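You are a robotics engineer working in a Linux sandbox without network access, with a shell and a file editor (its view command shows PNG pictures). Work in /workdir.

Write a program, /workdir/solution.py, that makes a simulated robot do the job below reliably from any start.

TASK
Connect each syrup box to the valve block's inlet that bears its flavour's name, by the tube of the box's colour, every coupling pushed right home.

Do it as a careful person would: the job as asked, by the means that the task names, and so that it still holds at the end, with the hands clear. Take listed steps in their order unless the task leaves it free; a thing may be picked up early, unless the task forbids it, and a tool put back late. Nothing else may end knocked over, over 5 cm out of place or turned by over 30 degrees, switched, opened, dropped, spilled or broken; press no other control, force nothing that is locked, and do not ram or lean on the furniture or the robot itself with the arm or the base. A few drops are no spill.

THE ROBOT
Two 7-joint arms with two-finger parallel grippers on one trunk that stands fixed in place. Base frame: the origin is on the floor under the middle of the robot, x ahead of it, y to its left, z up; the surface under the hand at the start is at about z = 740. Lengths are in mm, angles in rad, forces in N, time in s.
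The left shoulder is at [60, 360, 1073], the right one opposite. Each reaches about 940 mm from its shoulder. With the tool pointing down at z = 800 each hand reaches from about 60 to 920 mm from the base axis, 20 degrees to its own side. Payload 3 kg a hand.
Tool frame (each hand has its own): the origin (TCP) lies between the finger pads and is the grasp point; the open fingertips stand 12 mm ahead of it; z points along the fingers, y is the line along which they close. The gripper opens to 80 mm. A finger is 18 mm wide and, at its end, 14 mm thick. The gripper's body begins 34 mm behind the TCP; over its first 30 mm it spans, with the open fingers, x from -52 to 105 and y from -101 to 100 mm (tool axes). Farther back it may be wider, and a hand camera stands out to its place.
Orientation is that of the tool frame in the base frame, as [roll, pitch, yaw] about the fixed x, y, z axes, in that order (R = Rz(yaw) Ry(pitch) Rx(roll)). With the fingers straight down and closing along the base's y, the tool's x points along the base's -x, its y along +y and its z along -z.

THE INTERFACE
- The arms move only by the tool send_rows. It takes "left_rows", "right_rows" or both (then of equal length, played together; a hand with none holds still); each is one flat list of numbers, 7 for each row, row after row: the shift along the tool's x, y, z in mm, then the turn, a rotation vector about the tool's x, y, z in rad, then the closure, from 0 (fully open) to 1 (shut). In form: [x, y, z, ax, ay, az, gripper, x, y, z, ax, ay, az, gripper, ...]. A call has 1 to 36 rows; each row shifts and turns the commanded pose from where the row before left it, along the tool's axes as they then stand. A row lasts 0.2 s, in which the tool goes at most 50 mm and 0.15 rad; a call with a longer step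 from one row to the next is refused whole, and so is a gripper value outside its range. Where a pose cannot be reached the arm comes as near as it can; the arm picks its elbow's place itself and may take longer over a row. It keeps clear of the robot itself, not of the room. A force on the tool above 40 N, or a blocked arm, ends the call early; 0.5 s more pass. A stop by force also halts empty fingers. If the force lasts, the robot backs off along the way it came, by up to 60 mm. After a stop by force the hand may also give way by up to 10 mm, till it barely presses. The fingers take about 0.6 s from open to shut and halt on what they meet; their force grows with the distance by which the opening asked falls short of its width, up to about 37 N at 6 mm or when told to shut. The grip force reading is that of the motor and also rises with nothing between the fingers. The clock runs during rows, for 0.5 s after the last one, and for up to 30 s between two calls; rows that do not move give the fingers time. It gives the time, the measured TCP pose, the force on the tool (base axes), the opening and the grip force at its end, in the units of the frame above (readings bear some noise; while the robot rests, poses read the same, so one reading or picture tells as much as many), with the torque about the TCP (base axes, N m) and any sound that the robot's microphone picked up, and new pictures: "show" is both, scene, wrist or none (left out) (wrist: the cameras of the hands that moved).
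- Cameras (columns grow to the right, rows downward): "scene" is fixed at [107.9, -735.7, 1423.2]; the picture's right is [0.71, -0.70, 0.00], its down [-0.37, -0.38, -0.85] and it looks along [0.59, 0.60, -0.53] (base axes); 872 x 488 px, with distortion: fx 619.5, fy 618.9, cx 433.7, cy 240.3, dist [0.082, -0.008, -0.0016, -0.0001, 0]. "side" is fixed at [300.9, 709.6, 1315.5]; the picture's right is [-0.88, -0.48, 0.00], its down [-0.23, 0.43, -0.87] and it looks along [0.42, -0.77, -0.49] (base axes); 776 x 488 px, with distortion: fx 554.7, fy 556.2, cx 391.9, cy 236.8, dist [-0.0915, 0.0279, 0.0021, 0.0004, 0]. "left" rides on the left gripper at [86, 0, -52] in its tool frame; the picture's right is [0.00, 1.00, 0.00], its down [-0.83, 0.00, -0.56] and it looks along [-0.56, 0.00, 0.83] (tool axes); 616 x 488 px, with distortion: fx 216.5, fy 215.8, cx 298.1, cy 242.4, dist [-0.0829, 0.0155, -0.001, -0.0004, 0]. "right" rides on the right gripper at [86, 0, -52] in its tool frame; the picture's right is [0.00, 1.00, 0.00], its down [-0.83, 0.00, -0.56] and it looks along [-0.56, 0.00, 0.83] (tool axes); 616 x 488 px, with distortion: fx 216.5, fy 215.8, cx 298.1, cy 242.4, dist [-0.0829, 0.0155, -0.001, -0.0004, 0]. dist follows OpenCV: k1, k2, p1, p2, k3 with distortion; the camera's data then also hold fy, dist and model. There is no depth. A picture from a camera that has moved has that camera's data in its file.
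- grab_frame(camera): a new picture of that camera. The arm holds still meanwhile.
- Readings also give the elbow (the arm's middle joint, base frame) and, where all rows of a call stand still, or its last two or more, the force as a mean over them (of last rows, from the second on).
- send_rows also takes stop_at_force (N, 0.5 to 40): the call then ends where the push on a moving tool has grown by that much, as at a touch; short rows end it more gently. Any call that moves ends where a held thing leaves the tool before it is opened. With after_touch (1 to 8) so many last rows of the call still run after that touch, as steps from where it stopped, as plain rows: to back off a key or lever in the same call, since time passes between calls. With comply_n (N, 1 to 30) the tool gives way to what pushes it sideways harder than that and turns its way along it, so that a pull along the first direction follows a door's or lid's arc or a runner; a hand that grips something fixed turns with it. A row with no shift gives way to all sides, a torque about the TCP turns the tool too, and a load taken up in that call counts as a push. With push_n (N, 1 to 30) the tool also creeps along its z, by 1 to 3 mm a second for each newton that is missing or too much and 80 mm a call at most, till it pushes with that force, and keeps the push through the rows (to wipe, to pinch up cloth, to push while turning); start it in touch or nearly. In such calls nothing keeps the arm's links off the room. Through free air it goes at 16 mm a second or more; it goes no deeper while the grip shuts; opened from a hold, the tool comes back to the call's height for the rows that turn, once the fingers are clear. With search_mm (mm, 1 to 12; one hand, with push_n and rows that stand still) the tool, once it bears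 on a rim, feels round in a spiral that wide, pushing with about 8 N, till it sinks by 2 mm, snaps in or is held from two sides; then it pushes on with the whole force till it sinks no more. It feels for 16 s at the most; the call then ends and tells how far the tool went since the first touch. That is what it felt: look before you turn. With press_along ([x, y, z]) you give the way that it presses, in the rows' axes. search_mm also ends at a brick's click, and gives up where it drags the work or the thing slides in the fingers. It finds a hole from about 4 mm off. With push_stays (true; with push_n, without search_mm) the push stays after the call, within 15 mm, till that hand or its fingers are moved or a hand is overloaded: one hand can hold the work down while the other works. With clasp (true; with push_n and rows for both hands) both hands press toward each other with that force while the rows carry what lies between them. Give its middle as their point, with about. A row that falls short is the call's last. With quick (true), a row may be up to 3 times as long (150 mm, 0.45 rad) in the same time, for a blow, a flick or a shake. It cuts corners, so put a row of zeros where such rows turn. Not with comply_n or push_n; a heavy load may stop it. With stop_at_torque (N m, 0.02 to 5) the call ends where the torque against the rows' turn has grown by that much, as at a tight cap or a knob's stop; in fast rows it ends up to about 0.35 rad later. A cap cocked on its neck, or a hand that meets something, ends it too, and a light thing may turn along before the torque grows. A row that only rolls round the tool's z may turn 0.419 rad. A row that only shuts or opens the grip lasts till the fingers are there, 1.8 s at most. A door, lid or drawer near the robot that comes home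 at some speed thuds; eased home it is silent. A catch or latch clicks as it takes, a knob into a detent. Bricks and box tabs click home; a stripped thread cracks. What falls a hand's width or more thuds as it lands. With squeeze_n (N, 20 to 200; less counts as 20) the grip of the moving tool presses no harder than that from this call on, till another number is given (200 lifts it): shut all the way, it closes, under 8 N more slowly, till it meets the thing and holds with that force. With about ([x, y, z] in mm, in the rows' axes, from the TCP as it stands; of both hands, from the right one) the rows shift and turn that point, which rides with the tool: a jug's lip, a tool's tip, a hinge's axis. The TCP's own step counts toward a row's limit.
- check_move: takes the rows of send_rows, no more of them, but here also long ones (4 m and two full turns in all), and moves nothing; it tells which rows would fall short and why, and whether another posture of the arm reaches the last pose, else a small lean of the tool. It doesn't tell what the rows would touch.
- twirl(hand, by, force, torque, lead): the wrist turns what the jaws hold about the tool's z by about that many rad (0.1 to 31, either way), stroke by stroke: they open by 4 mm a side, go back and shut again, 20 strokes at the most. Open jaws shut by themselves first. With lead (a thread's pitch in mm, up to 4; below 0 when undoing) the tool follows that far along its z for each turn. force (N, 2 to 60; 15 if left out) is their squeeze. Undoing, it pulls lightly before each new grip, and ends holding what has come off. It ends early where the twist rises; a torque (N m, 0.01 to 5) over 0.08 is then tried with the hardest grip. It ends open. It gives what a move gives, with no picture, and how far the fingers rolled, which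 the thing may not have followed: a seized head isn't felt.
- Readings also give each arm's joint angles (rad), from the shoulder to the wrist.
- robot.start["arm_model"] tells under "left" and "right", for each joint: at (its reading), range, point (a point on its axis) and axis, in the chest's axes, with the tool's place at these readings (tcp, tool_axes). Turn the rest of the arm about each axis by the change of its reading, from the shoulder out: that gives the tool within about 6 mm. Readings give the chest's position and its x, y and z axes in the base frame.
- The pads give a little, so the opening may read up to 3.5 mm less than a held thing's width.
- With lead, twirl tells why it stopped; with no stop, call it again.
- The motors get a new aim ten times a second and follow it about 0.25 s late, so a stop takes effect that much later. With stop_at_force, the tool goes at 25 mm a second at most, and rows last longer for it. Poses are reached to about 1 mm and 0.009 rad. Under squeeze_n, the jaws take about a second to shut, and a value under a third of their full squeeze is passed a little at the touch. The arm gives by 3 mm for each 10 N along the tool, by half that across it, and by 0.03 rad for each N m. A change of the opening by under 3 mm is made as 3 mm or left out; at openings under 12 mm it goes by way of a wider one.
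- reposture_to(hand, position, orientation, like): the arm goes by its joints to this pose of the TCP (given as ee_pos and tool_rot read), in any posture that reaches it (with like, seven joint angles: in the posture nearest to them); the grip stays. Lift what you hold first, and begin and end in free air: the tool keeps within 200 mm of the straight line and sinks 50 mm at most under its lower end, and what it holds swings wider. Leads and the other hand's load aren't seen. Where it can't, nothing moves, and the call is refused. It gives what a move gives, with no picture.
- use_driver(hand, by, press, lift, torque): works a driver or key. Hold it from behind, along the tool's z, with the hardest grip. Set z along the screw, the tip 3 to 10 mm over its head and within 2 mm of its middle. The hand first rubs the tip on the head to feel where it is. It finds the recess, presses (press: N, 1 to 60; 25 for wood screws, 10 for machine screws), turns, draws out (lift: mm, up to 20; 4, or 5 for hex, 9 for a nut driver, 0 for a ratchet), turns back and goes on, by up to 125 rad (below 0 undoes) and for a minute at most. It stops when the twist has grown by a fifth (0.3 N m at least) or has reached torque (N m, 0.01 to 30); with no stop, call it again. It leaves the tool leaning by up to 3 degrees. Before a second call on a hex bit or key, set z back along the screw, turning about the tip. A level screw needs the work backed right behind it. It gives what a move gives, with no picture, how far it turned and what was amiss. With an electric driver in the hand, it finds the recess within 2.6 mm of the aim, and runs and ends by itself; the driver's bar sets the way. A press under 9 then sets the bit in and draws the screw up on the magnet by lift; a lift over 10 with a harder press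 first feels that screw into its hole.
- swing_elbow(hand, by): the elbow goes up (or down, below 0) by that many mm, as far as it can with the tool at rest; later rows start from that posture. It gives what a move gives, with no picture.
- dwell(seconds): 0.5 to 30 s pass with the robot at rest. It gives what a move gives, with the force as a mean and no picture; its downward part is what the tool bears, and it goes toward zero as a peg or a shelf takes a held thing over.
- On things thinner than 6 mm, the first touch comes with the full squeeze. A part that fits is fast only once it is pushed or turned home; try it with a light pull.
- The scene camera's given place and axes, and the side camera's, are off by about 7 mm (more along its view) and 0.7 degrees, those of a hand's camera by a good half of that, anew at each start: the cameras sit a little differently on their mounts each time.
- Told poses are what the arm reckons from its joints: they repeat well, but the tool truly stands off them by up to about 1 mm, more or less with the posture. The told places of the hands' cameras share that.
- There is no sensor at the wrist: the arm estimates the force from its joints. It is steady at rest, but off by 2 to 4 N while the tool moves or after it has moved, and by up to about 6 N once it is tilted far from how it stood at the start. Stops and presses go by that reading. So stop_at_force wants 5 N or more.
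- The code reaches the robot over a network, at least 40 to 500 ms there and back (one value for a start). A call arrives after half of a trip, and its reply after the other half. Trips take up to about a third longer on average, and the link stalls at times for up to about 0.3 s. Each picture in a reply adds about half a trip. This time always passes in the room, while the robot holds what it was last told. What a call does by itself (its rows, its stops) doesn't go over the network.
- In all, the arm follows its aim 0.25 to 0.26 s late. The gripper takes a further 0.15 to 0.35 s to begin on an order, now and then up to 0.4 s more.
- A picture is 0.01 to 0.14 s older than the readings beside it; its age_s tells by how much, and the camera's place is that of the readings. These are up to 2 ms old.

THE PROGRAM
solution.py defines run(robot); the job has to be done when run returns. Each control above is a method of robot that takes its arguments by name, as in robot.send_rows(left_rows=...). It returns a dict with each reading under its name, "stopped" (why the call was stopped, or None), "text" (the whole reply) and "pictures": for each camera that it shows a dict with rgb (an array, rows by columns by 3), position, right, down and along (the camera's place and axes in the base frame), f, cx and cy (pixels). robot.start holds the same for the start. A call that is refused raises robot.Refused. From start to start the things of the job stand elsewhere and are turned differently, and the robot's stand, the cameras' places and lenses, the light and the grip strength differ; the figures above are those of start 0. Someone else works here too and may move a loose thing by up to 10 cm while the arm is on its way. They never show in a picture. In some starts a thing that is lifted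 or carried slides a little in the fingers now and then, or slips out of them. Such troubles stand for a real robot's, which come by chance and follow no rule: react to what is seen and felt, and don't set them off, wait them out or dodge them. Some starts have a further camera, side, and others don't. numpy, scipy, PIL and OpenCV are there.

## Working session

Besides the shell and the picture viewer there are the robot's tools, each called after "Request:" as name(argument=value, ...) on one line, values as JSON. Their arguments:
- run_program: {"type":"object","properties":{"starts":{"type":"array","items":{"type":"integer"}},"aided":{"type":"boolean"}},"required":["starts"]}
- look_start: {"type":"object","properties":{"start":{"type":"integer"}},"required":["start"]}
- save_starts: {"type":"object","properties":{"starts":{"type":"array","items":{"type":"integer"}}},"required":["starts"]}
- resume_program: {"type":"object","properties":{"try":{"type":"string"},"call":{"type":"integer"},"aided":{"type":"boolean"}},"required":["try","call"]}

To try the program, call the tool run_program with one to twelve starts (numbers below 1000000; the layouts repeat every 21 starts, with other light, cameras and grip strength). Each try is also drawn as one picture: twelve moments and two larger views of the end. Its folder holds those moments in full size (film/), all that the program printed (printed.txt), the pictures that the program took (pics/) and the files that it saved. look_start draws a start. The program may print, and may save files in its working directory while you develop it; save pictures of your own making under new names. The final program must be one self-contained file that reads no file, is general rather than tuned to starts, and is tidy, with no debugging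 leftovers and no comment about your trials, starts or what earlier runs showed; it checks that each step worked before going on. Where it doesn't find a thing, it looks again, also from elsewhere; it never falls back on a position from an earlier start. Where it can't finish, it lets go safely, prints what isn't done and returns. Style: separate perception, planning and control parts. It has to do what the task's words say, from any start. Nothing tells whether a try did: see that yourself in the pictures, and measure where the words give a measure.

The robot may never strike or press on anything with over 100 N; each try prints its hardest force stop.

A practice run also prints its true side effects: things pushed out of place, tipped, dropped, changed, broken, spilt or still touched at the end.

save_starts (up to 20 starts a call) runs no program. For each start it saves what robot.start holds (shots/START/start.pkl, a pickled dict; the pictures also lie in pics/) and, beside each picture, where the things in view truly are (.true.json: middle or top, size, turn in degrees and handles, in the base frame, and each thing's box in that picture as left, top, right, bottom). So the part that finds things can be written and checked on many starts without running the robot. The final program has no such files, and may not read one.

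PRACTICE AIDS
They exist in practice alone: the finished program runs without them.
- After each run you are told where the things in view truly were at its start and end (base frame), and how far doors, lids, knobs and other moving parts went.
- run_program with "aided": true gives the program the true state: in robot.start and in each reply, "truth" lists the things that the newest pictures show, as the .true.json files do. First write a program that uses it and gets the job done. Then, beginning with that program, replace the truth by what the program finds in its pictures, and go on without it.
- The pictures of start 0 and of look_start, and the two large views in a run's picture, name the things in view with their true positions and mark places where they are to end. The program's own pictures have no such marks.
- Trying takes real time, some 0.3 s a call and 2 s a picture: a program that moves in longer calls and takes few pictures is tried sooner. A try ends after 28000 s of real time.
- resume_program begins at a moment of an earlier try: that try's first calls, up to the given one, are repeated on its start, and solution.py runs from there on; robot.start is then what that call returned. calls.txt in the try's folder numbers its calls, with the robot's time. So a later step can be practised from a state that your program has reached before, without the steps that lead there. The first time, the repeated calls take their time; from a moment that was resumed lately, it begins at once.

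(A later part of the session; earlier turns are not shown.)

```bash
cd /workdir && cat src/a_head.py src/g_grasps.py src/g_order.py
```

```text
"""Connects each syrup box to the valve inlet of its flavour by the tube of its colour.

Parts: geometry and the model of the things, perception, planning, control, and the job itself.
Lengths are in mm, angles in rad, forces in N, all in the base frame unless said otherwise.
"""
from dataclasses import dataclass, field
from itertools import product

import cv2
import numpy as np
from scipy import ndimage
from scipy.optimize import least_squares, linear_sum_assignment
from scipy.spatial.transform import Rotation

# ---------------------------------------------------------------------------------------------
# Geometry, and the model of the things
# ---------------------------------------------------------------------------------------------

rad = np.radians
UP = np.array([0.0, 0.0, 1.0])
SIDE = {"left": 1, "right": -1}
SHOULDER = np.array([60.0, 360.0])            # ahead, and out to its side
WRIST_BACK = 205.0                            # from the TCP, along the fingers
CAMERA_PLACE = np.array([86.0, 0.0, -52.0])   # in the tool frame

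ROUGH_TABLE_Z = 740.0
PORT_HEIGHT = 52.0                      # a port's axis over the table
RING_RADIUS, INLET_RADIUS = 18.0, 14.5  # a box port's coloured ring, an inlet's dark disc
INLET_PITCH = 42.0
BOX_WIDTH, BOX_DEPTH, BOX_HEIGHT = 105.0, 170.0, 200.0
BLOCK_MARGIN, BLOCK_DEPTH, BLOCK_HEIGHT = 28.0, 130.0, 156.0
NOSE, BODY, RELIEF = 16.0, 30.0, 8.0    # a coupling's parts, from its tip back
BODY_RADIUS, RELIEF_RADIUS, TUBE_RADIUS = 8.4, 4.8, 3.3
END_TO_END = 550.0                      # from the middle of a tube's one coupling to that of its other


def unit(v):
    return np.asarray(v, float) / np.linalg.norm(v)


def level(heading):
    """The level unit vector of a heading."""
    return np.array([np.cos(heading), np.sin(heading), 0.0])


def across(heading):
    """The level unit vector to the left of a heading."""
    return np.array([-np.sin(heading), np.cos(heading), 0.0])


def heading_of(v):
    return float(np.arctan2(v[1], v[0]))


def wrap(angle):
    return (angle + np.pi) % (2 * np.pi) - np.pi


def tool_axes(heading, tilt):
    """Fingers down, leaning by tilt toward heading, closing across it, the camera behind."""
    z = np.sin(tilt) * level(heading) - np.cos(tilt) * UP
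    y = across(heading)
    return np.column_stack([np.cross(y, z), y, z])


# ---------------------------------------------------------------------------------------------
# Planning: how to get at a coupling
# ---------------------------------------------------------------------------------------------

PLUG_TILT = rad(30)
GRIP_BACK, GRIP_OVER = 14.0, 8.5    # the TCP behind the middle of the held body, and over its axis


@dataclass(frozen=True)
class Grip:
    opening: float
    widths: tuple       # between which the opening lies with the right thing held
    squeeze: float
    press: float        # how much deeper than planned the fingers try to go


BY_SIDES = Grip(25.0, (13.0, 17.0), 200.0, 0.0)
BY_ENDS = Grip(42.0, (26.0, 39.0), 20.0, 2.0)
BY_TUBE = Grip(17.0, (1.5, 14.0), 20.0, 1.0)


@dataclass
class Stretch:
    """Where along the row a loose coupling should lie, measured outward on one side."""
    side: int
    least: float        # from here outward it may stay
    near: float         # between near and far it is laid when it has to be moved
    far: float
    back: float = None  # if given, it is only to lie out of the way, no nearer to the robot than this

    def holds(self, coupling):
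        return self.side * coupling.centre[1] > self.least and coupling.centre[0] > (self.back or 0) - 15


@dataclass
class Sight:
    """A coupling from close by, with what lies round it."""
    coupling: Coupling
    views: list
    others: list

    def crowded(self, scene, points, strict=False):
        colours = [colour for colour in range(len(scene.palette)) if colour != self.coupling.colour]
        return occupied(self.views, points, colours, strict)

    def overhung(self, scene, points):
        """Whether a tube that is plugged in passes over points on the table."""
        colours = [tube.colour for tube in scene.looped if tube.colour != self.coupling.colour]
        column = points + np.arange(0.0, 56.0, 4.0)[:, None, None] * UP
        return bool(colours) and occupied(self.views, column, colours, strict=True).sum() > 5

    def gap_to_couplings(self, points):
        """How far points are, seen from above, from the sides of the other couplings."""
        axes = np.array([other.at(np.arange(-19.0, 30.0, 6.0)) for other in self.others]).reshape(-1, 3)
        return np.linalg.norm(points[..., None, :2] - axes[:, :2], axis=-1).min(-1, initial=1e3) - BODY_RADIUS


def plug_grasp(coupling):
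    """The grasp by the body's sides from which a coupling can be pushed home."""
    axes = tool_axes(coupling.heading, PLUG_TILT + coupling.pitch)
    return coupling.at(-GRIP_BACK) + GRIP_OVER * np.cross(coupling.axis, across(coupling.heading)), axes


def end_grasp(coupling, turn, tilt=0.0, reach=0.0):
    """A grasp by the body's two end faces, the fingertips lying over the nose and the relief.

    It needs no room beside the coupling. The hand's heading is the coupling's plus turn, about a
    right angle. With reach, the middle of the fingertips stays that far short of the coupling.
    """
    axes = Rotation.from_rotvec(-coupling.pitch * across(coupling.heading)).as_matrix()
    axes = axes @ tool_axes(coupling.heading + turn, tilt)
    return coupling.centre + axes @ np.array([reach, 0.0, -17.0]), axes


def end_grasps(scene, coupling):
    """The end grasps that have room, as (turn, tilt, reach), the plainest first."""
    rated = []
    for square, skew, (tilt, reach) in product((-90, 90), (0, -7, 7, -14, 14, -21, 21),
                                               ((0, 0), (10, 0), (20, 0), (26, 3), (30, 5), (33, 7))):
        grasp = rad(square + skew), rad(tilt), float(reach)
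        heading = abs(wrap(coupling.heading + grasp[0]))
        if (heading < rad(115) and reach + BODY / 2 * abs(np.sin(rad(skew))) < 9
                and scene.room(end_grasp(coupling, *grasp)) > (2.0 if reach else 5.0)):
            rated.append((2.5 * abs(skew) + tilt + 3 * reach + 12 * heading, grasp))
    return [grasp for _, grasp in sorted(rated)]


def footprint(coupling, ahead, aside, height=0.0, step=2.5):
    """Points round a coupling: a span along it, a span to its left, a height over its axis."""
    local = block_of_points(ahead, aside, (height, height), step)[::2]
    return coupling.centre + local @ np.array([level(coupling.heading), across(coupling.heading), UP])


def under_fingers(coupling, height=0.0):
    reach = BY_SIDES.opening / 2 + 15
    return np.concatenate([footprint(coupling, (-24, 8), aside, height) for aside in ((-reach, -9), (9, reach))])


def under_camera(coupling, height=0.0):
    return footprint(coupling, (-135, -90), (-32, 32), height, 4.0)


def pinned(scene, sight):
    """Whether a coupling lies under a plugged tube, so that to lift it would be to pull at that tube."""
    return sight.overhung(scene, footprint(sight.coupling, (-38, 38), (-10, 10)))


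def hindrance(scene, sight, fussy):
    """What keeps the hand from grasping a coupling to plug it; None if nothing does."""
    coupling = sight.coupling
    if coupling.pitch > rad(3):
        return "its nose points up"
    if scene.room(plug_grasp(coupling)) < 3:
        return "it is too near the row"
    if (sight.crowded(scene, under_fingers(coupling, -4.5)).sum() > 3
            or any(sight.crowded(scene, under_fingers(coupling, height), strict=True).sum() > 5 for height in (6, 14, 24))
            or sight.gap_to_couplings(under_fingers(coupling)).min() < 0 or pinned(scene, sight)):
        return "there is no room for the fingers"
    if fussy and any(sight.crowded(scene, under_camera(coupling, height), strict=True).sum() > 5 for height in (20, 28, 36)):
        return "there is no room for the camera"
    return None


def entanglement(scene, tube, centre):
    """How much a tube would lie on or against other loose ones, with one end carried to a place."""
    if tube.course is None:
        return 0.0
    tail = tube.course[np.abs(np.linalg.norm(tube.course - centre, axis=1) - END_TO_END).argmin()]
    lie, cost = np.linspace(centre, tail, 55), 0.0
    for other in scene.loose:
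        apart = lie[:, 0] - np.interp(lie[:, 1], other.course[:, 1], other.course[:, 0], np.nan, np.nan)
        if other is not tube:
            cost += np.nansum(np.maximum(20 - np.abs(apart), 0)) / 4 + 40 * ((apart > 0).any() and (apart < 0).any())
            cost += sum(20 + 130 * (other.stuck is not None) for end in other.ends
                        if np.linalg.norm(lie - end.centre, axis=1).min() < 24)
    return cost


def free_places(scene, sight, stretch, tried):
    """Where in a stretch to lay a coupling so that it can be grasped to plug, the best first.

    With each place comes whether tubes next to it have to be pushed aside.
    """
    start, side = sight.coupling, stretch.side
    nose = side if side * np.sin(start.heading) > -0.5 else -side
    middle = side * np.clip(side * start.centre[1], stretch.near, stretch.far)
    grid = scene.plan_grid((middle - 300, middle + 300), TUBE_RADIUS, 3.0)
    aloft = np.any([sight.crowded(scene, grid + height * UP, strict=True) for height in range(18, 54, 6)], axis=0)
    to_tubes, to_loops = (3.0 * ndimage.distance_transform_edt(~taken) if taken.any() else np.full(taken.shape, 1e3)
                          for taken in (sight.crowded(scene, grid), aloft))
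    to_couplings = sight.gap_to_couplings(grid)

    def gap(distances, points):
        index = np.clip(np.rint((points[:, :2] - grid[0, 0, :2]) / 3).astype(int), 0, np.array(distances.shape) - 1)
        return distances[index[:, 0], index[:, 1]].min()

    rated = []
    for centre in grid[::2, ::5].reshape(-1, 3) + (8.0 - TUBE_RADIUS) * UP:
        shift, inside = centre - start.centre, scene.inside_edges(centre)
        if (inside < 50 or not (stretch.back or 0) < centre[0] < scene.face_x - 60
                or not stretch.near < side * centre[1] < stretch.far):
            continue
        slant = np.clip(shift[0] / 700, -0.15, 0.15)
        place = Coupling(start.colour, centre, nose * (np.pi / 2 - slant))
        body, fingers = footprint(place, (-22, 28), (-8, 8), step=4), footprint(place, (-26, 14), (-28, 28), step=4)
        camera, spare = under_camera(place), np.inf if stretch.back else gap(to_tubes, fingers)
        trail = centre - np.outer(np.arange(0.0, max(np.linalg.norm(shift) - 40, 1), 3.0), unit(shift + 1e-6))
        cost = (0.5 * abs(shift[0]) + max(0.6 * nose * shift[1], -1.2 * nose * shift[1]) + 1.5 * max(85 - inside, 0)
                + 2 * max(12 - spare, 0) + (spare < 6) * (15 + 6 * max(80 - inside, 0))
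                + 25 * max(7 - gap(to_tubes, body), 0) + 60 * (gap(to_tubes, trail) < 2)
                + entanglement(scene, scene.tubes[start.colour], centre)
                + 80 * sum(np.linalg.norm(centre - earlier) < 35 for earlier in tried))
        if not stretch.back:
            cost += (1.5 * max(6 - gap(to_couplings, fingers), 0) + 15 * (gap(to_couplings, camera) < 0)
                     + 100 * (gap(to_loops, fingers) < 6) + 100 * (gap(to_loops, camera) < 6))
        rated.append((cost, len(rated), place, spare < 6))
    return ((place, tight) for _, _, place, tight in sorted(rated)
            if (stretch.back or scene.room(plug_grasp(place)) > 9) and scene.room(end_grasp(place, -nose * np.pi / 2)) > 9)


def resting_pose(scene, y, nose, height=8.0):
    """The pose for laying down a coupling held to be plugged, with its tube straight along the row."""
    y = np.clip(y, scene.edges[-1] + 70, scene.edges[1] - 70)
    place = Coupling(0, np.array([scene.face_x - 120, y, scene.table_z + height]), nose * np.pi / 2)
    return backed_off(scene, plug_grasp(place))


def tube_grasp(spot, turn, tilt):
    """A grasp across the tube at a spot on it, with the fingertips just past its underside."""
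    axes = tool_axes(spot.heading + turn, tilt)
    return spot.centre - 2.5 * UP - axes @ np.array([9.0 * np.sign(tilt), 0.0, 12.0]), axes


def tube_grasps(scene, sight, avoid):
    """Ways to take a coupling's tube, as (spot, turn, tilt), the nearest to the coupling first."""
    coupling, rated = sight.coupling, []
    grid = scene.plan_grid(coupling.centre[1] + np.array([-240, 240]), TUBE_RADIUS)
    for spot in tube_spots(sight.views, coupling.colour, grid):
        away = np.linalg.norm(coupling.centre - spot.centre)
        if (away < 42 or scene.inside_edges(spot.centre) < 5
                or sight.overhung(scene, footprint(spot, (-18, 18), (-23, 23), step=4))):
            continue
        if (coupling.centre - spot.centre) @ spot.axis < 0:
            spot.heading = wrap(spot.heading + np.pi)
        beside = np.concatenate([footprint(spot, (-10, 10), aside) for aside in ((-23, -5), (5, 23))])
        for turn, tilt in product((0.0, np.pi), rad([0, 14, 26])):
            heading = abs(wrap(spot.heading + turn))
            if heading < rad(125) and scene.room(tube_grasp(spot, turn, tilt)) > 4:
                cost = (away + 15 * heading + 40 * tilt + 60 * (sight.crowded(scene, beside, strict=True).sum() > 2)
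                        + 150 * (sight.gap_to_couplings(beside).min() < 0)
                        + 150 * sum(np.linalg.norm(spot.centre - earlier) < 25 for earlier in avoid))
                rated.append((cost, len(rated), spot, turn, tilt))
    return [grasp[2:] for grasp in sorted(rated)]


def free_run(scene, sight, spot):
    """How far fingers that hold a tube at a spot can push it ahead before they meet a plugged tube."""
    for ahead in range(20, 130, 10):
        if sight.overhung(scene, footprint(spot, (ahead, ahead + 10), (-20, 20))):
            break
    return ahead - 15.0


# How far from where it hung a tube's held end has to be at each height, so that the other end is dragged, never pushed.
TAUT_ARC = (115, 555), (175, 530), (270, 498), (332, 468), (388, 428), (440, 378), (494, 308), (540, 228), (570, 135)


def easy_reach(out):
    """How far ahead a wrist that is so far out is best held high up: neither over the shoulder nor at arm's length."""
    return SHOULDER[0] + np.sqrt(max(607.0 ** 2 - (out - SHOULDER[1]) ** 2, 0.0))


def laying_ways(scene, side, start, port):
    """The three ways by which a tube, held at its outer end, is laid over the loops with that end toward a port.

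    The first draws it out along its lane and up till it hangs free, the second turns it about, and the third
    sets its other end down and lays it taut. The wrist and the hanging end are about equally far behind the fingers.
    """
    def pose(x, out, height, heading):
        return backed_off(scene, (np.array([x, side * out, scene.table_z + height]), tool_axes(side * heading, PLUG_TILT)))

    behind, foot = WRIST_BACK * np.sin(PLUG_TILT), min(side * port.centre[1] + 555, scene.brink(side) - 35)
    turn = [pose(easy_reach(foot) + behind * np.cos(heading), foot + behind * np.sin(heading), 600, heading)
            for heading in rad(np.arange(90, -91, -30))]
    out = max(side * start[1], stretch_beyond(scene, side, scene.looped, 100, 200).near)
    lift = [pose(max(start[0], scene.edges[0] + 70), out, height, np.pi / 2) for height in (110, 260)]
    arc = [(max(foot - short, side * port.centre[1] - 15), height) for short, height in TAUT_ARC]
    arc = [pose(max(scene.face_x - 145, easy_reach(out + behind)), out, height, -np.pi / 2) for out, height in arc]
    return lift + turn[:1], turn[1:], arc


def plug_pose(port, tip, axes, depth):
    """The tool's pose that has the held coupling's tip at a depth in a port."""
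    return port.centre + depth * port.way_in - axes @ tip, axes


def plug_axes(scene, port, tip):
    """The tool's axes for plugging a port, rolled about the coupling so that the hand has room; the best first."""
    rated = []
    for roll in range(-42, 43, 6):
        axes = Rotation.from_rotvec(rad(roll) * port.way_in).as_matrix() @ tool_axes(port.heading, PLUG_TILT)
        points = plug_pose(port, tip, axes, NOSE)[0] + HAND @ axes.T
        room = min(scene.clearance(points).min(), points[:, 2].min() - scene.table_z)
        rated.append((abs(roll) + 8 * max(4 - room, 0), roll, axes))
    print("   rolls", [(round(cost), roll) for cost, roll, _ in sorted(rated)[:3]])  #D
    return [axes for _, _, axes in sorted(rated)]

# ---------------------------------------------------------------------------------------------
# Planning: what to do next
#
# The loops of connected tubes fill the middle of the table. So the tubes that wait are first
# drawn apart, each with one end far out on its box's side, from where it can be pulled from
# under the loops. The tube whose inlet is farthest from its box's side goes first, as it lies.
# ---------------------------------------------------------------------------------------------

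MOST_SHIFTS, MOST_TRIES = 7, 6


@dataclass
class Shift:
    tube: Tube
    stretch: Stretch        # where its end on that side is to go
    side: int               # the arm that takes it there
    held: Coupling = None   # the end of a tube that lies on it, which the other arm holds back meanwhile


def first_tube(scene):
    return min(scene.tubes, key=lambda tube: tube.side * (tube.inlet.centre - scene.middle)[1])


def next_tube(scene):
    """The tube to connect now: one that is half done, else one that is on top and toward the front."""
    waiting = [tube for tube in scene.tubes if tube.open_ports and tube.tries < MOST_TRIES]

    def rank(tube):
        in_the_way = any(other.side == tube.side and tube.side * (tube.box.centre - other.inlet.centre)[1] > 365
                         for other in waiting)
        lane = tube.course[:, 0].mean() if tube.course is not None else np.inf
        return len(tube.open_ports), not tube.ends, tube is not first_tube(scene), in_the_way, bool(tube.covers), lane

    return min(waiting, key=rank, default=None)


def far_stretch(scene, side):
    return Stretch(side, *(scene.brink(side) - np.array([170, 95, 60])))


def middle_stretch(side):
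    """Where an end comes within reach of the arm on a side, and the other arm can still lay it."""
    return Stretch(side, -30.0, 15.0, 60.0)


def abreast(end, side, back):
    """The stretch for moving an end across the table only."""
    return Stretch(side, -np.inf, side * end.centre[1] - 12, side * end.centre[1] + 18, back)


def stretch_beyond(scene, side, tubes, least, near, far=np.inf):
    """The stretch that begins so far out from where the loops of some tubes hang."""
    loops = max((side * port.centre[1] for tube in tubes for port in (tube.box, tube.inlet)), default=-np.inf)
    far = min(far, scene.brink(side) - 50)
    return Stretch(side, min(loops + least, far - 70), min(loops + near, far - 40), far)


def overlap(tube, other):
    return min(tube.course[-1, 1], other.course[-1, 1]) - max(tube.course[0, 1], other.course[0, 1])


def burdens(tube):
    """The tubes that lie on a tube, the heaviest first, but for those that only overlap its end."""
    return sorted((other for other in tube.covers if overlap(tube, other) > 160), key=lambda other: -overlap(tube, other))


def planned_shift(tube, stretch):
    """The shift of a tube's end to a stretch or, from too far for the arm on that side, to the middle first."""
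    side, end = stretch.side, tube.end_toward(stretch.side)
    if stretch.back:
        return Shift(tube, stretch, 1 if end.centre[1] > 0 else -1)
    if not middle_stretch(side).holds(end):
        return Shift(tube, middle_stretch(side), -side)
    ends = [other.end_toward(-side) for other in burdens(tube)]
    return Shift(tube, stretch, side, next((held for held in ends if side * held.centre[1] < 30
                                            and side * (end.centre - held.centre)[1] > 330), None))


def wanted_stretch(scene, tube):
    """Where one end of a loose tube should lie. Two tubes that cross are parted to opposite sides first."""
    if tube is first_tube(scene):
        for other in burdens(tube):
            if far_stretch(scene, other.side).holds(other.end_toward(other.side)):
                return far_stretch(scene, -other.side)
        if not middle_stretch(tube.side).holds(tube.end_toward(tube.side)):
            return middle_stretch(tube.side)
        tail = min(END_TO_END - 20 - tube.side * tube.box.centre[1], scene.brink(-tube.side) - 100)
        return Stretch(-tube.side, tail - 110, tail, tail + 40)
    for other in scene.loose if not scene.looped else []:
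        if other.side == tube.side and other is not first_tube(scene) and tube in burdens(other):
            if other not in tube.covers or tube.side * (tube.course.mean(0) - other.course.mean(0))[1] < 0:
                return far_stretch(scene, -tube.side)
    return far_stretch(scene, tube.side)


def shifts_wanted(scene):
    """The moves that would make order, the most pressing first.

    A tube that lies across a coupling which could not be got at goes first, then those on top. Last, inner
    ends are moved back from the front edge, where a loop could push them over.
    """
    tubes = [tube for tube in scene.loose if tube.shifts < MOST_SHIFTS and tube.tries < MOST_TRIES]
    for tube, other in product(tubes, scene.tubes):
        if other is not tube and other.stuck is not None and np.linalg.norm(tube.course - other.stuck, axis=1).min() < 20:
            side = min((1, -1), key=lambda side: np.linalg.norm(tube.end_toward(side).centre - other.stuck))
            yield planned_shift(tube, abreast(tube.end_toward(side), side, scene.edges[0] + 60))
    for tube in sorted(tubes, key=lambda tube: (len(burdens(tube)), tube.shifts,
                                                min(scene.inside_edges(end.centre) for end in tube.ends))):
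        stretch = wanted_stretch(scene, tube)
        if not stretch.holds(tube.end_toward(stretch.side)):
            yield planned_shift(tube, stretch)
    for tube in tubes if not scene.looped else []:
        stretch = abreast(tube.end_toward(-tube.side), -tube.side, scene.edges[0] + 115)
        if tube is not first_tube(scene) and not stretch.holds(tube.end_toward(-tube.side)):
            yield planned_shift(tube, stretch)
```

```bash
cd /workdir && cat src/j_hands.py src/k_job.py
```

```text
# ---------------------------------------------------------------------------------------------
# Control: handling couplings
# ---------------------------------------------------------------------------------------------

GIVE = 0.28     # how far the arm yields, in mm for each N
TWIST = rad(2.2) * np.array([1, 1, -1, -1, -1, -1, 1, 1])


class Fitter(Crew):
    def spy(self, *args):  #D
        pass  #D
  #D
    def take(self, arm, pose, grip):
        """Goes down to a pose and shuts the fingers. Tells whether they hold a thing of the expected width."""
        arm.closure = 1 - grip.opening / 80
        above = shifted(pose, 22 * UP)
        arm.travel(self.way_to(arm, above, 0.0 if np.linalg.norm(arm.pose[0] - pose[0]) < 80 else 95.0), 30.0, rest=1)
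        arm.settle(above, 0.8)
        arm.move([shifted(pose, -grip.press * UP)], 4.0, stop_at_force=12.0, rest=1)
        miss = (arm.pose[0] - pose[0]).round(1), arm.force  #D
        shut = arm.pose[0][2] < pose[0][2] + 2.8 and not arm.set_opening(0.0, squeeze_n=grip.squeeze)
        print("   grip", *miss, arm.width)  #D
        if not (shut and grip.widths[0] < arm.width < grip.widths[1]):
            self.let_go(arm, grip.opening)
            return False
        arm.grip, arm.way_down = grip, [pose]
        return True

    def take_to_plug(self, arm, coupling):
        if not self.take(arm, plug_grasp(coupling), BY_SIDES):
            return False
        arm.tip = (coupling.at(BODY / 2 + NOSE) - arm.pose[0]) @ arm.pose[1] * [1, 0, 1]
        return True

    def last_look(self, arm, sight, pose, grip):
        """The coupling as measured with one more look from just above a pose."""
        arm.closure = 1 - grip.opening / 80
        view = self.look(arm, shifted(pose, 65 * UP))
        coupling = fit_coupling(sight.views + [view], sight.coupling)
        alone = coupling and fit_coupling([view, view], coupling)
        if not alone or alone.misfit > 0.25 or np.linalg.norm(coupling.centre - sight.coupling.centre) > 5:
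            raise Mishap("the coupling is no longer where it was")
        return rested(self.scene, coupling)

    def let_go(self, arm, opening, retreat=30 * UP):
        arm.grip = None
        arm.set_opening(opening)
        arm.move([shifted(arm.pose, retreat)], 8.0, stop_at_force=12.0)

    def lower(self, arm, pose, height=90.0):
        """Carries what is held over the other tubes to a place on the table. Tells if it got down there."""
        for point in self.way_to(arm, raised(pose, self.scene.table_z + height), height):
            arm.draw(point)
        arm.move([shifted(pose, 0.5 * UP)], 5.0, stop_at_force=8.0)
        arm.check_hold()
        return arm.pose[0][2] < pose[0][2] + 3

    def take_by_ends(self, arm, sight, place):
        """Takes a coupling by its end faces. Gives the pose that lays it at a place; None if it is not held."""
        for turn, tilt, reach in end_grasps(self.scene, sight.coupling)[:12]:
            pose = end_grasp(sight.coupling, turn, tilt, reach)
            goal = end_grasp(place, np.sign(turn) * np.pi / 2, min(tilt, rad(15)), reach)
            if turn * place.heading < 0 and arm.reaches(self.way_to(arm, pose) + [goal]):
                print(f"  moving it to {place.centre[:2].round()} by {np.degrees([turn, tilt]).round()}")  #D
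                coupling = self.last_look(arm, sight, pose, BY_ENDS)
                return goal if self.take(arm, end_grasp(coupling, turn, tilt, reach), BY_ENDS) else None
        return None

    def take_by_tube(self, arm, sight, place, tried):
        """Takes a coupling's tube. Gives the pose that brings it to a place or, with none, a little way ahead."""
        for spot, turn, tilt in tube_grasps(self.scene, sight, tried)[:12]:
            if place:
                target = Coupling(spot.colour, place.at(-np.linalg.norm(sight.coupling.centre - spot.centre)), place.heading)
            else:
                run = free_run(self.scene, sight, spot)
                target = Coupling(spot.colour, spot.at(run), spot.heading)
                if run < 40:
                    continue
            pose, goal = tube_grasp(spot, turn, tilt), tube_grasp(target, turn, tilt)
            goal = shifted(goal, 3 * UP - max(8 - self.scene.room(goal), 0) * level(0.0))
            if arm.reaches(self.way_to(arm, pose) + [goal]):
                print(f"  hauling it to {target.centre[:2].round()} from {spot.centre.round(1)} {np.degrees([spot.heading, turn, tilt]).round()} {bool(place)}")  #D
                tried.append(spot.centre)
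                return goal if self.take(arm, pose, BY_TUBE) else None
        return None

    def hold(self, arm, end):
        """Holds a tube's end where it lies, if the fingers can get at it."""
        sight = self.inspect(arm, end)
        print("  holding", sight and sight.coupling.colour)  #D
        if sight and not pinned(self.scene, sight) and not self.take_by_ends(arm, sight, sight.coupling):
            self.take_by_tube(arm, sight, sight.coupling, [])

    def slide_out(self, arm, sight, tried):
        """Pushes a coupling out from under a loop by the tube behind it."""
        goal = self.take_by_tube(arm, sight, None, tried)
        if goal:
            arm.ease(shifted(arm.pose, 4 * UP))
            arm.ease(goal)
            self.let_go(arm, BY_TUBE.opening)

    def relocate(self, arm, sight, stretch, tried):
        """Moves a coupling to a free place in a stretch, and gives that place; None if it could not be taken."""
        start = sight.coupling.centre
        if stretch.near - stretch.side * start[1] > 120:
            ahead = np.array([self.scene.face_x - 130, stretch.side * stretch.near, self.scene.table_z])
            sight.views += [self.look_on(arm, pose) for pose in close_looks(self.scene, ahead)[::-2 * stretch.side]]
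        place, tight = next(free_places(self.scene, sight, stretch, tried), (None, False))
        if place is None:
            raise Mishap("there is no place to lay the coupling")
        goal = self.take_by_ends(arm, sight, place) or self.take_by_tube(arm, sight, place, tried)
        if goal is None:
            return None
        shift, by_ends = np.abs(place.centre - start), arm.grip is BY_ENDS
        in_lane = by_ends and shift[0] < 0.25 * shift[1] and not self.scene.looped
        if self.lower(arm, goal, 50.0 if in_lane else 90.0) and tight and by_ends:
            for aside in (27, -27, 0):
                arm.ease(shifted(goal, aside * across(place.heading) + UP))
        self.let_go(arm, arm.grip.opening)
        tried.append(place.centre)
        return place

    def fetch(self, arm, tube, end, stretch, take=True):
        """Brings a loose end into a stretch and, with take, grasps it there to plug it."""
        tried, fumbled, tube.stuck = [], False, None
        for attempt in range(8):
            sight = self.inspect(arm, end)
            if sight is None:
                break
            end = tube.note(end, sight.coupling)
            trouble = "the fingers missed it" if fumbled else hindrance(self.scene, sight, fussy=attempt < 2)
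            print(f"  coupling {tube.colour} at {end.centre.round(1)}, heading {np.degrees(end.heading):.0f} pitch {np.degrees(end.pitch):.0f}: {trouble}")  #D
            if take and stretch.holds(end) and not trouble and arm.reaches(self.way_to(arm, plug_grasp(end))):
                end = tube.note(end, self.last_look(arm, sight, plug_grasp(end), BY_SIDES))
                if self.take_to_plug(arm, end):
                    return
                fumbled = True
            elif pinned(self.scene, sight):
                self.slide_out(arm, sight, tried)
            elif place := self.relocate(arm, sight, stretch, tried):
                end, fumbled = tube.note(end, place), False
                if not take:
                    return
        tube.stuck = end.centre
        raise Mishap("the coupling could not be freed" if sight else "the coupling was not seen where it was expected")

    def lay_over(self, arm, side, port):
        """Draws the held tube out from under the loops, turns it about in the air, and lays it over them toward a port."""
        lift, turn, arc = laying_ways(self.scene, side, arm.pose[0], port)
        for goal in lift:
            for pose in self.way_to(arm, goal, 0.0):
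                arm.draw(pose)
        arm.travel(turn + arc[:1], 15.0, 0.06, rest=8)
        self.spy(arm)  #D
        arm.travel(arc[1:], 16.0)
        self.spy(arm)  #D
        arm.way_down = arc[::-1] + arc[1:] + [resting_pose(self.scene, arc[-1][0][1] - side * 10, -side, 45.0)]

    def locate(self, arm, port):
        """Measures a port again, from where the held tube does not hide it."""
        axes = tool_axes(port.heading, PLUG_TILT)
        nearer = np.sign((arm.pose[0] - port.centre) @ across(port.heading)) or arm.side
        views = []
        for offset in np.array([80, 125, 45, -80]) * nearer:
            pose = backed_off(self.scene, (port.centre - 95 * port.way_in + offset * across(port.heading) + 70 * UP, axes))
            if arm.side * pose[0][1] > -165:
                views.append(arm.look(self.way_to(arm, pose, 120.0), 25.0))
                places = [at_height(*pair, port.centre) for pair in sightings(views, port)]
                print(f"  port off by {[(place - port.centre).round(1) for place in places]}")  #D
                if places and np.linalg.norm(np.mean(places, axis=0) - port.centre) < 3.5:
                    return
                if len(places) > 1:
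                    port.centre = np.mean(places, axis=0)
                    return
        raise Mishap("the port is not where it was")

    def push_home(self, arm, port, axes, search):
        """Feels the held coupling into a port and pushes. Tells whether it snapped in; if not, it is drawn back."""
        def pose(depth):
            return plug_pose(port, arm.tip, axes, depth)

        def depth():
            return float((arm.pose[0] - pose(0)[0]) @ port.way_in)

        def press(push, twist=()):
            """Steers the force toward a straight push; twisting to and fro takes the friction out of it."""
            to_tool = arm.pose[1].T
            rows = [[*to_tool @ (GIVE * (arm.force - unloaded + push * port.way_in)), 0, 0, 0, 1.0]]
            rows += [[0, 0, 0, *to_tool @ (angle * port.way_in), 1.0] for angle in twist]
            arm.send(rows + arm.still(2), about=arm.tip.tolist())
            arm.check_hold()
            log.append(f"{depth():.1f}/{(arm.force - unloaded) @ port.way_in:.0f}{'!' * ('snap' in arm.reply['text'])}")  #D

        far = np.linalg.norm(arm.pose[0] - pose(-50)[0]) > 60
        arm.travel(self.way_to(arm, shifted(pose(-50), 25 * UP), 120.0 * far) + [pose(-30)], 20.0, 0.08, rest=1)
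        unloaded, arm.heard_snap = arm.force, False
        if not arm.move([pose(-8)], 5.0, stop_at_force=10.0, rest=1):
            arm.settle(pose(-8))
            unloaded = arm.force
        arm.send(arm.still(3), push_n=8.0, search_mm=search, press_along=(axes.T @ port.way_in).tolist())
        log = [f"found {depth():.1f} off {(arm.pose[0] - pose(depth())[0]).round(1)}"]  #D
        sag = pose(0)[0][2] - arm.pose[0][2]
        if depth() > 2 and abs(sag) > 2.5 and not arm.heard_snap:
            arm.move([shifted(arm.pose, sag * UP)], 1.5, stop_at_force=15.0, rest=1)
        for _ in range(3):
            if 2 < depth() < 9 and not arm.heard_snap:
                press(9.0, TWIST)
        found = depth()
        for push in (13, 15, 16, 17, 18, 19, 20, 21, 22):
            if push < 12 + found and depth() < min(found + 8, NOSE + 7) and not arm.heard_snap:
                press(push, TWIST)
        if arm.heard_snap:
            press(10.0)
            press(0.0)
        else:
            arm.travel([shifted(arm.pose, -(depth() + 30) * port.way_in)], 4.0)
        print('   ', *log, arm.heard_snap)  #D
        return arm.heard_snap

    def plug(self, arm, port):
        for search in (6.0, 11.0):
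            if port.on_box or search > 6:
                self.locate(arm, port)
            axes = next((axes for axes in plug_axes(self.scene, port, arm.tip)[:8]
                         if arm.reaches([plug_pose(port, arm.tip, axes, depth) for depth in (-30, NOSE + 12)])), None)
            if axes is None:
                raise Mishap("the port is out of reach")
            if self.push_home(arm, port, axes, search):
                port.plugged = True
                return self.let_go(arm, BY_SIDES.opening, -50 * axes[:, 2])
        raise Mishap("the coupling did not snap into the port")

    def unplug(self, arm, tube, port):
        if not self.take_to_plug(arm, Coupling(tube.colour, port.centre - BODY / 2 * port.way_in, port.heading)):
            raise Mishap("the plugged coupling could not be grasped")
        port.plugged = False
        arm.way_down = [resting_pose(self.scene, tube.side * self.scene.brink(tube.side), tube.side)]
        arm.travel([shifted(arm.pose, -45 * port.way_in)], 4.0)

    def stand_down(self, arm):
        """Puts down what a hand holds, opens it, and takes it up out of the tubes."""
        try:
            if arm.grip and not arm.is_at(arm.way_down[-1], 8.0, 0.1):
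                *way, place = arm.way_down
                if way:
                    arm.travel(self.way_to(arm, way[0], 120.0) + way[1:], 16.0)
                self.lower(arm, place, 110.0)
        except Mishap as mishap:
            print(f"While putting a tube down: {mishap}.")
            if arm.grip:
                arm.ease((np.array([*arm.pose[0][:2], self.scene.table_z + 50]), arm.pose[1]))
        if arm.grip or arm.pose[0][2] < self.scene.table_z + 90:
            self.let_go(arm, arm.grip.opening if arm.grip else max(arm.width, BY_SIDES.opening), 70 * UP)

# ---------------------------------------------------------------------------------------------
# The job
# ---------------------------------------------------------------------------------------------

class Job(Fitter):
    def shift(self, plan):
        print("== shift", plan.tube.colour, plan.stretch.side, round(plan.stretch.near), plan.stretch.back, plan.side)  #D
        plan.tube.shifts += 1
        if plan.held:
            self.hold(self.call_on(-plan.side), plan.held)
        if not self.arms[-plan.side].grip:
            self.call_on(plan.side)
        self.fetch(self.arms[plan.side], plan.tube, plan.tube.end_toward(plan.stretch.side), plan.stretch, take=False)
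        for tube in self.scene.tubes:
            tube.stuck = None

    def expect_tail(self, tube, port, side):
        centre = np.array([self.scene.face_x - 140, port.centre[1] + side * 430, self.scene.table_z + 8])
        tube.ends = [Coupling(tube.colour, centre, side * np.pi / 2)]

    def lead_to_inlet(self, arm, tube):
        self.lay_over(arm, tube.side, tube.inlet)
        self.plug(arm, tube.inlet)
        self.spy(arm)  #D
        self.expect_tail(tube, tube.inlet, tube.side)

    def plug_first(self, tube):
        """The first tube goes straight to its box, a later one to its inlet."""
        arm, side = self.call_on(tube.side), tube.side
        self.fetch(arm, tube, tube.end_toward(side), stretch_beyond(self.scene, side, self.scene.looped, 100, 160))
        arm.way_down = [resting_pose(self.scene, side * max(side * arm.pose[0][1], side * tube.box.centre[1] + 40), side)]
        arm.travel([shifted(arm.pose, 30 * UP)], 10.0)
        if tube is first_tube(self.scene):
            self.plug(arm, tube.box)
            self.expect_tail(tube, tube.box, -side)
        else:
            self.lead_to_inlet(arm, tube)

    def plug_second(self, tube):
        port, anchor, side = (tube.box, tube.inlet, tube.side) if tube.inlet.plugged else (tube.inlet, tube.box, -tube.side)
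        arm, far = self.call_on(side), side * anchor.centre[1] + 470
        done = [other for other in self.scene.tubes if not other.open_ports]
        self.fetch(arm, tube, tube.ends[0], stretch_beyond(self.scene, side, done, -np.inf, 100, far))
        arm.way_down = [resting_pose(self.scene, side * (far - 20), side)]
        arm.travel([shifted(arm.pose, 30 * UP)], 10.0)
        self.plug(arm, port)
        tube.ends = []

    def connect(self, tube):
        """Takes a tube on from the state it is in. One whose loose end is off the table is laid out anew."""
        print("== tube", tube.colour)  #D
        tube.tries, tube.course = tube.tries + 1, None
        if len(tube.open_ports) == 2:
            if not tube.ends:
                raise Mishap("no loose end of the tube is in sight")
            self.plug_first(tube)
            self.save()  #D
        elif not tube.ends or self.scene.inside_edges(tube.ends[0].centre) < 0:
            arm = self.call_on(tube.side)
            self.unplug(arm, tube, tube.box if tube.box.plugged else tube.inlet)
            self.lead_to_inlet(arm, tube)
        self.plug_second(tube)

    def save(self):  #D
        pass  #D
  #D
    def step(self):
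        """Looks at how all things stand and does what comes next. Tells whether there was anything to do."""
        for arm in self.arms.values():
            self.stand_down(arm)
        self.save()  #D
        self.scan()
        tube = next_tube(self.scene)
        shift = tube and len(tube.open_ports) == 2 and next(shifts_wanted(self.scene), None)
        if shift:
            self.shift(shift)
        elif tube:
            self.connect(tube)
        return tube is not None

    def work(self):
        in_a_row = 0
        for _ in range((MOST_SHIFTS + MOST_TRIES) * len(self.scene.tubes)):
            try:
                if not self.step():
                    return
                in_a_row = 0
            except (Mishap, self.robot.Refused) as mishap:
                in_a_row += 1
                if in_a_row > 2 * MOST_TRIES:
                    raise
                print(f"Looking again, since {mishap}.")

    def finish(self):
        """Takes the hands away, and tells what is not done."""
        for arm in self.arms.values():
            try:
                if self.scene:
                    self.stand_down(arm)
                self.park(arm)
            except (Mishap, self.robot.Refused) as mishap:
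                print(f"The {arm.hand} arm is not parked: {mishap}.")
        if self.scene is None:
            print("Not done: no tube is connected.")
        for tube in self.scene.tubes if self.scene else []:
            for port in tube.open_ports:
                print(f"Not done: the tube of box {tube.colour + 1} from the left is not in its {'box' if port.on_box else 'inlet'}.")


def run(robot):
    job = Job(robot)
    try:
        job.survey()
        job.work()
    except (Mishap, robot.Refused) as mishap:
        print(f"Giving up: {mishap}.")
    finally:
        job.finish()
```

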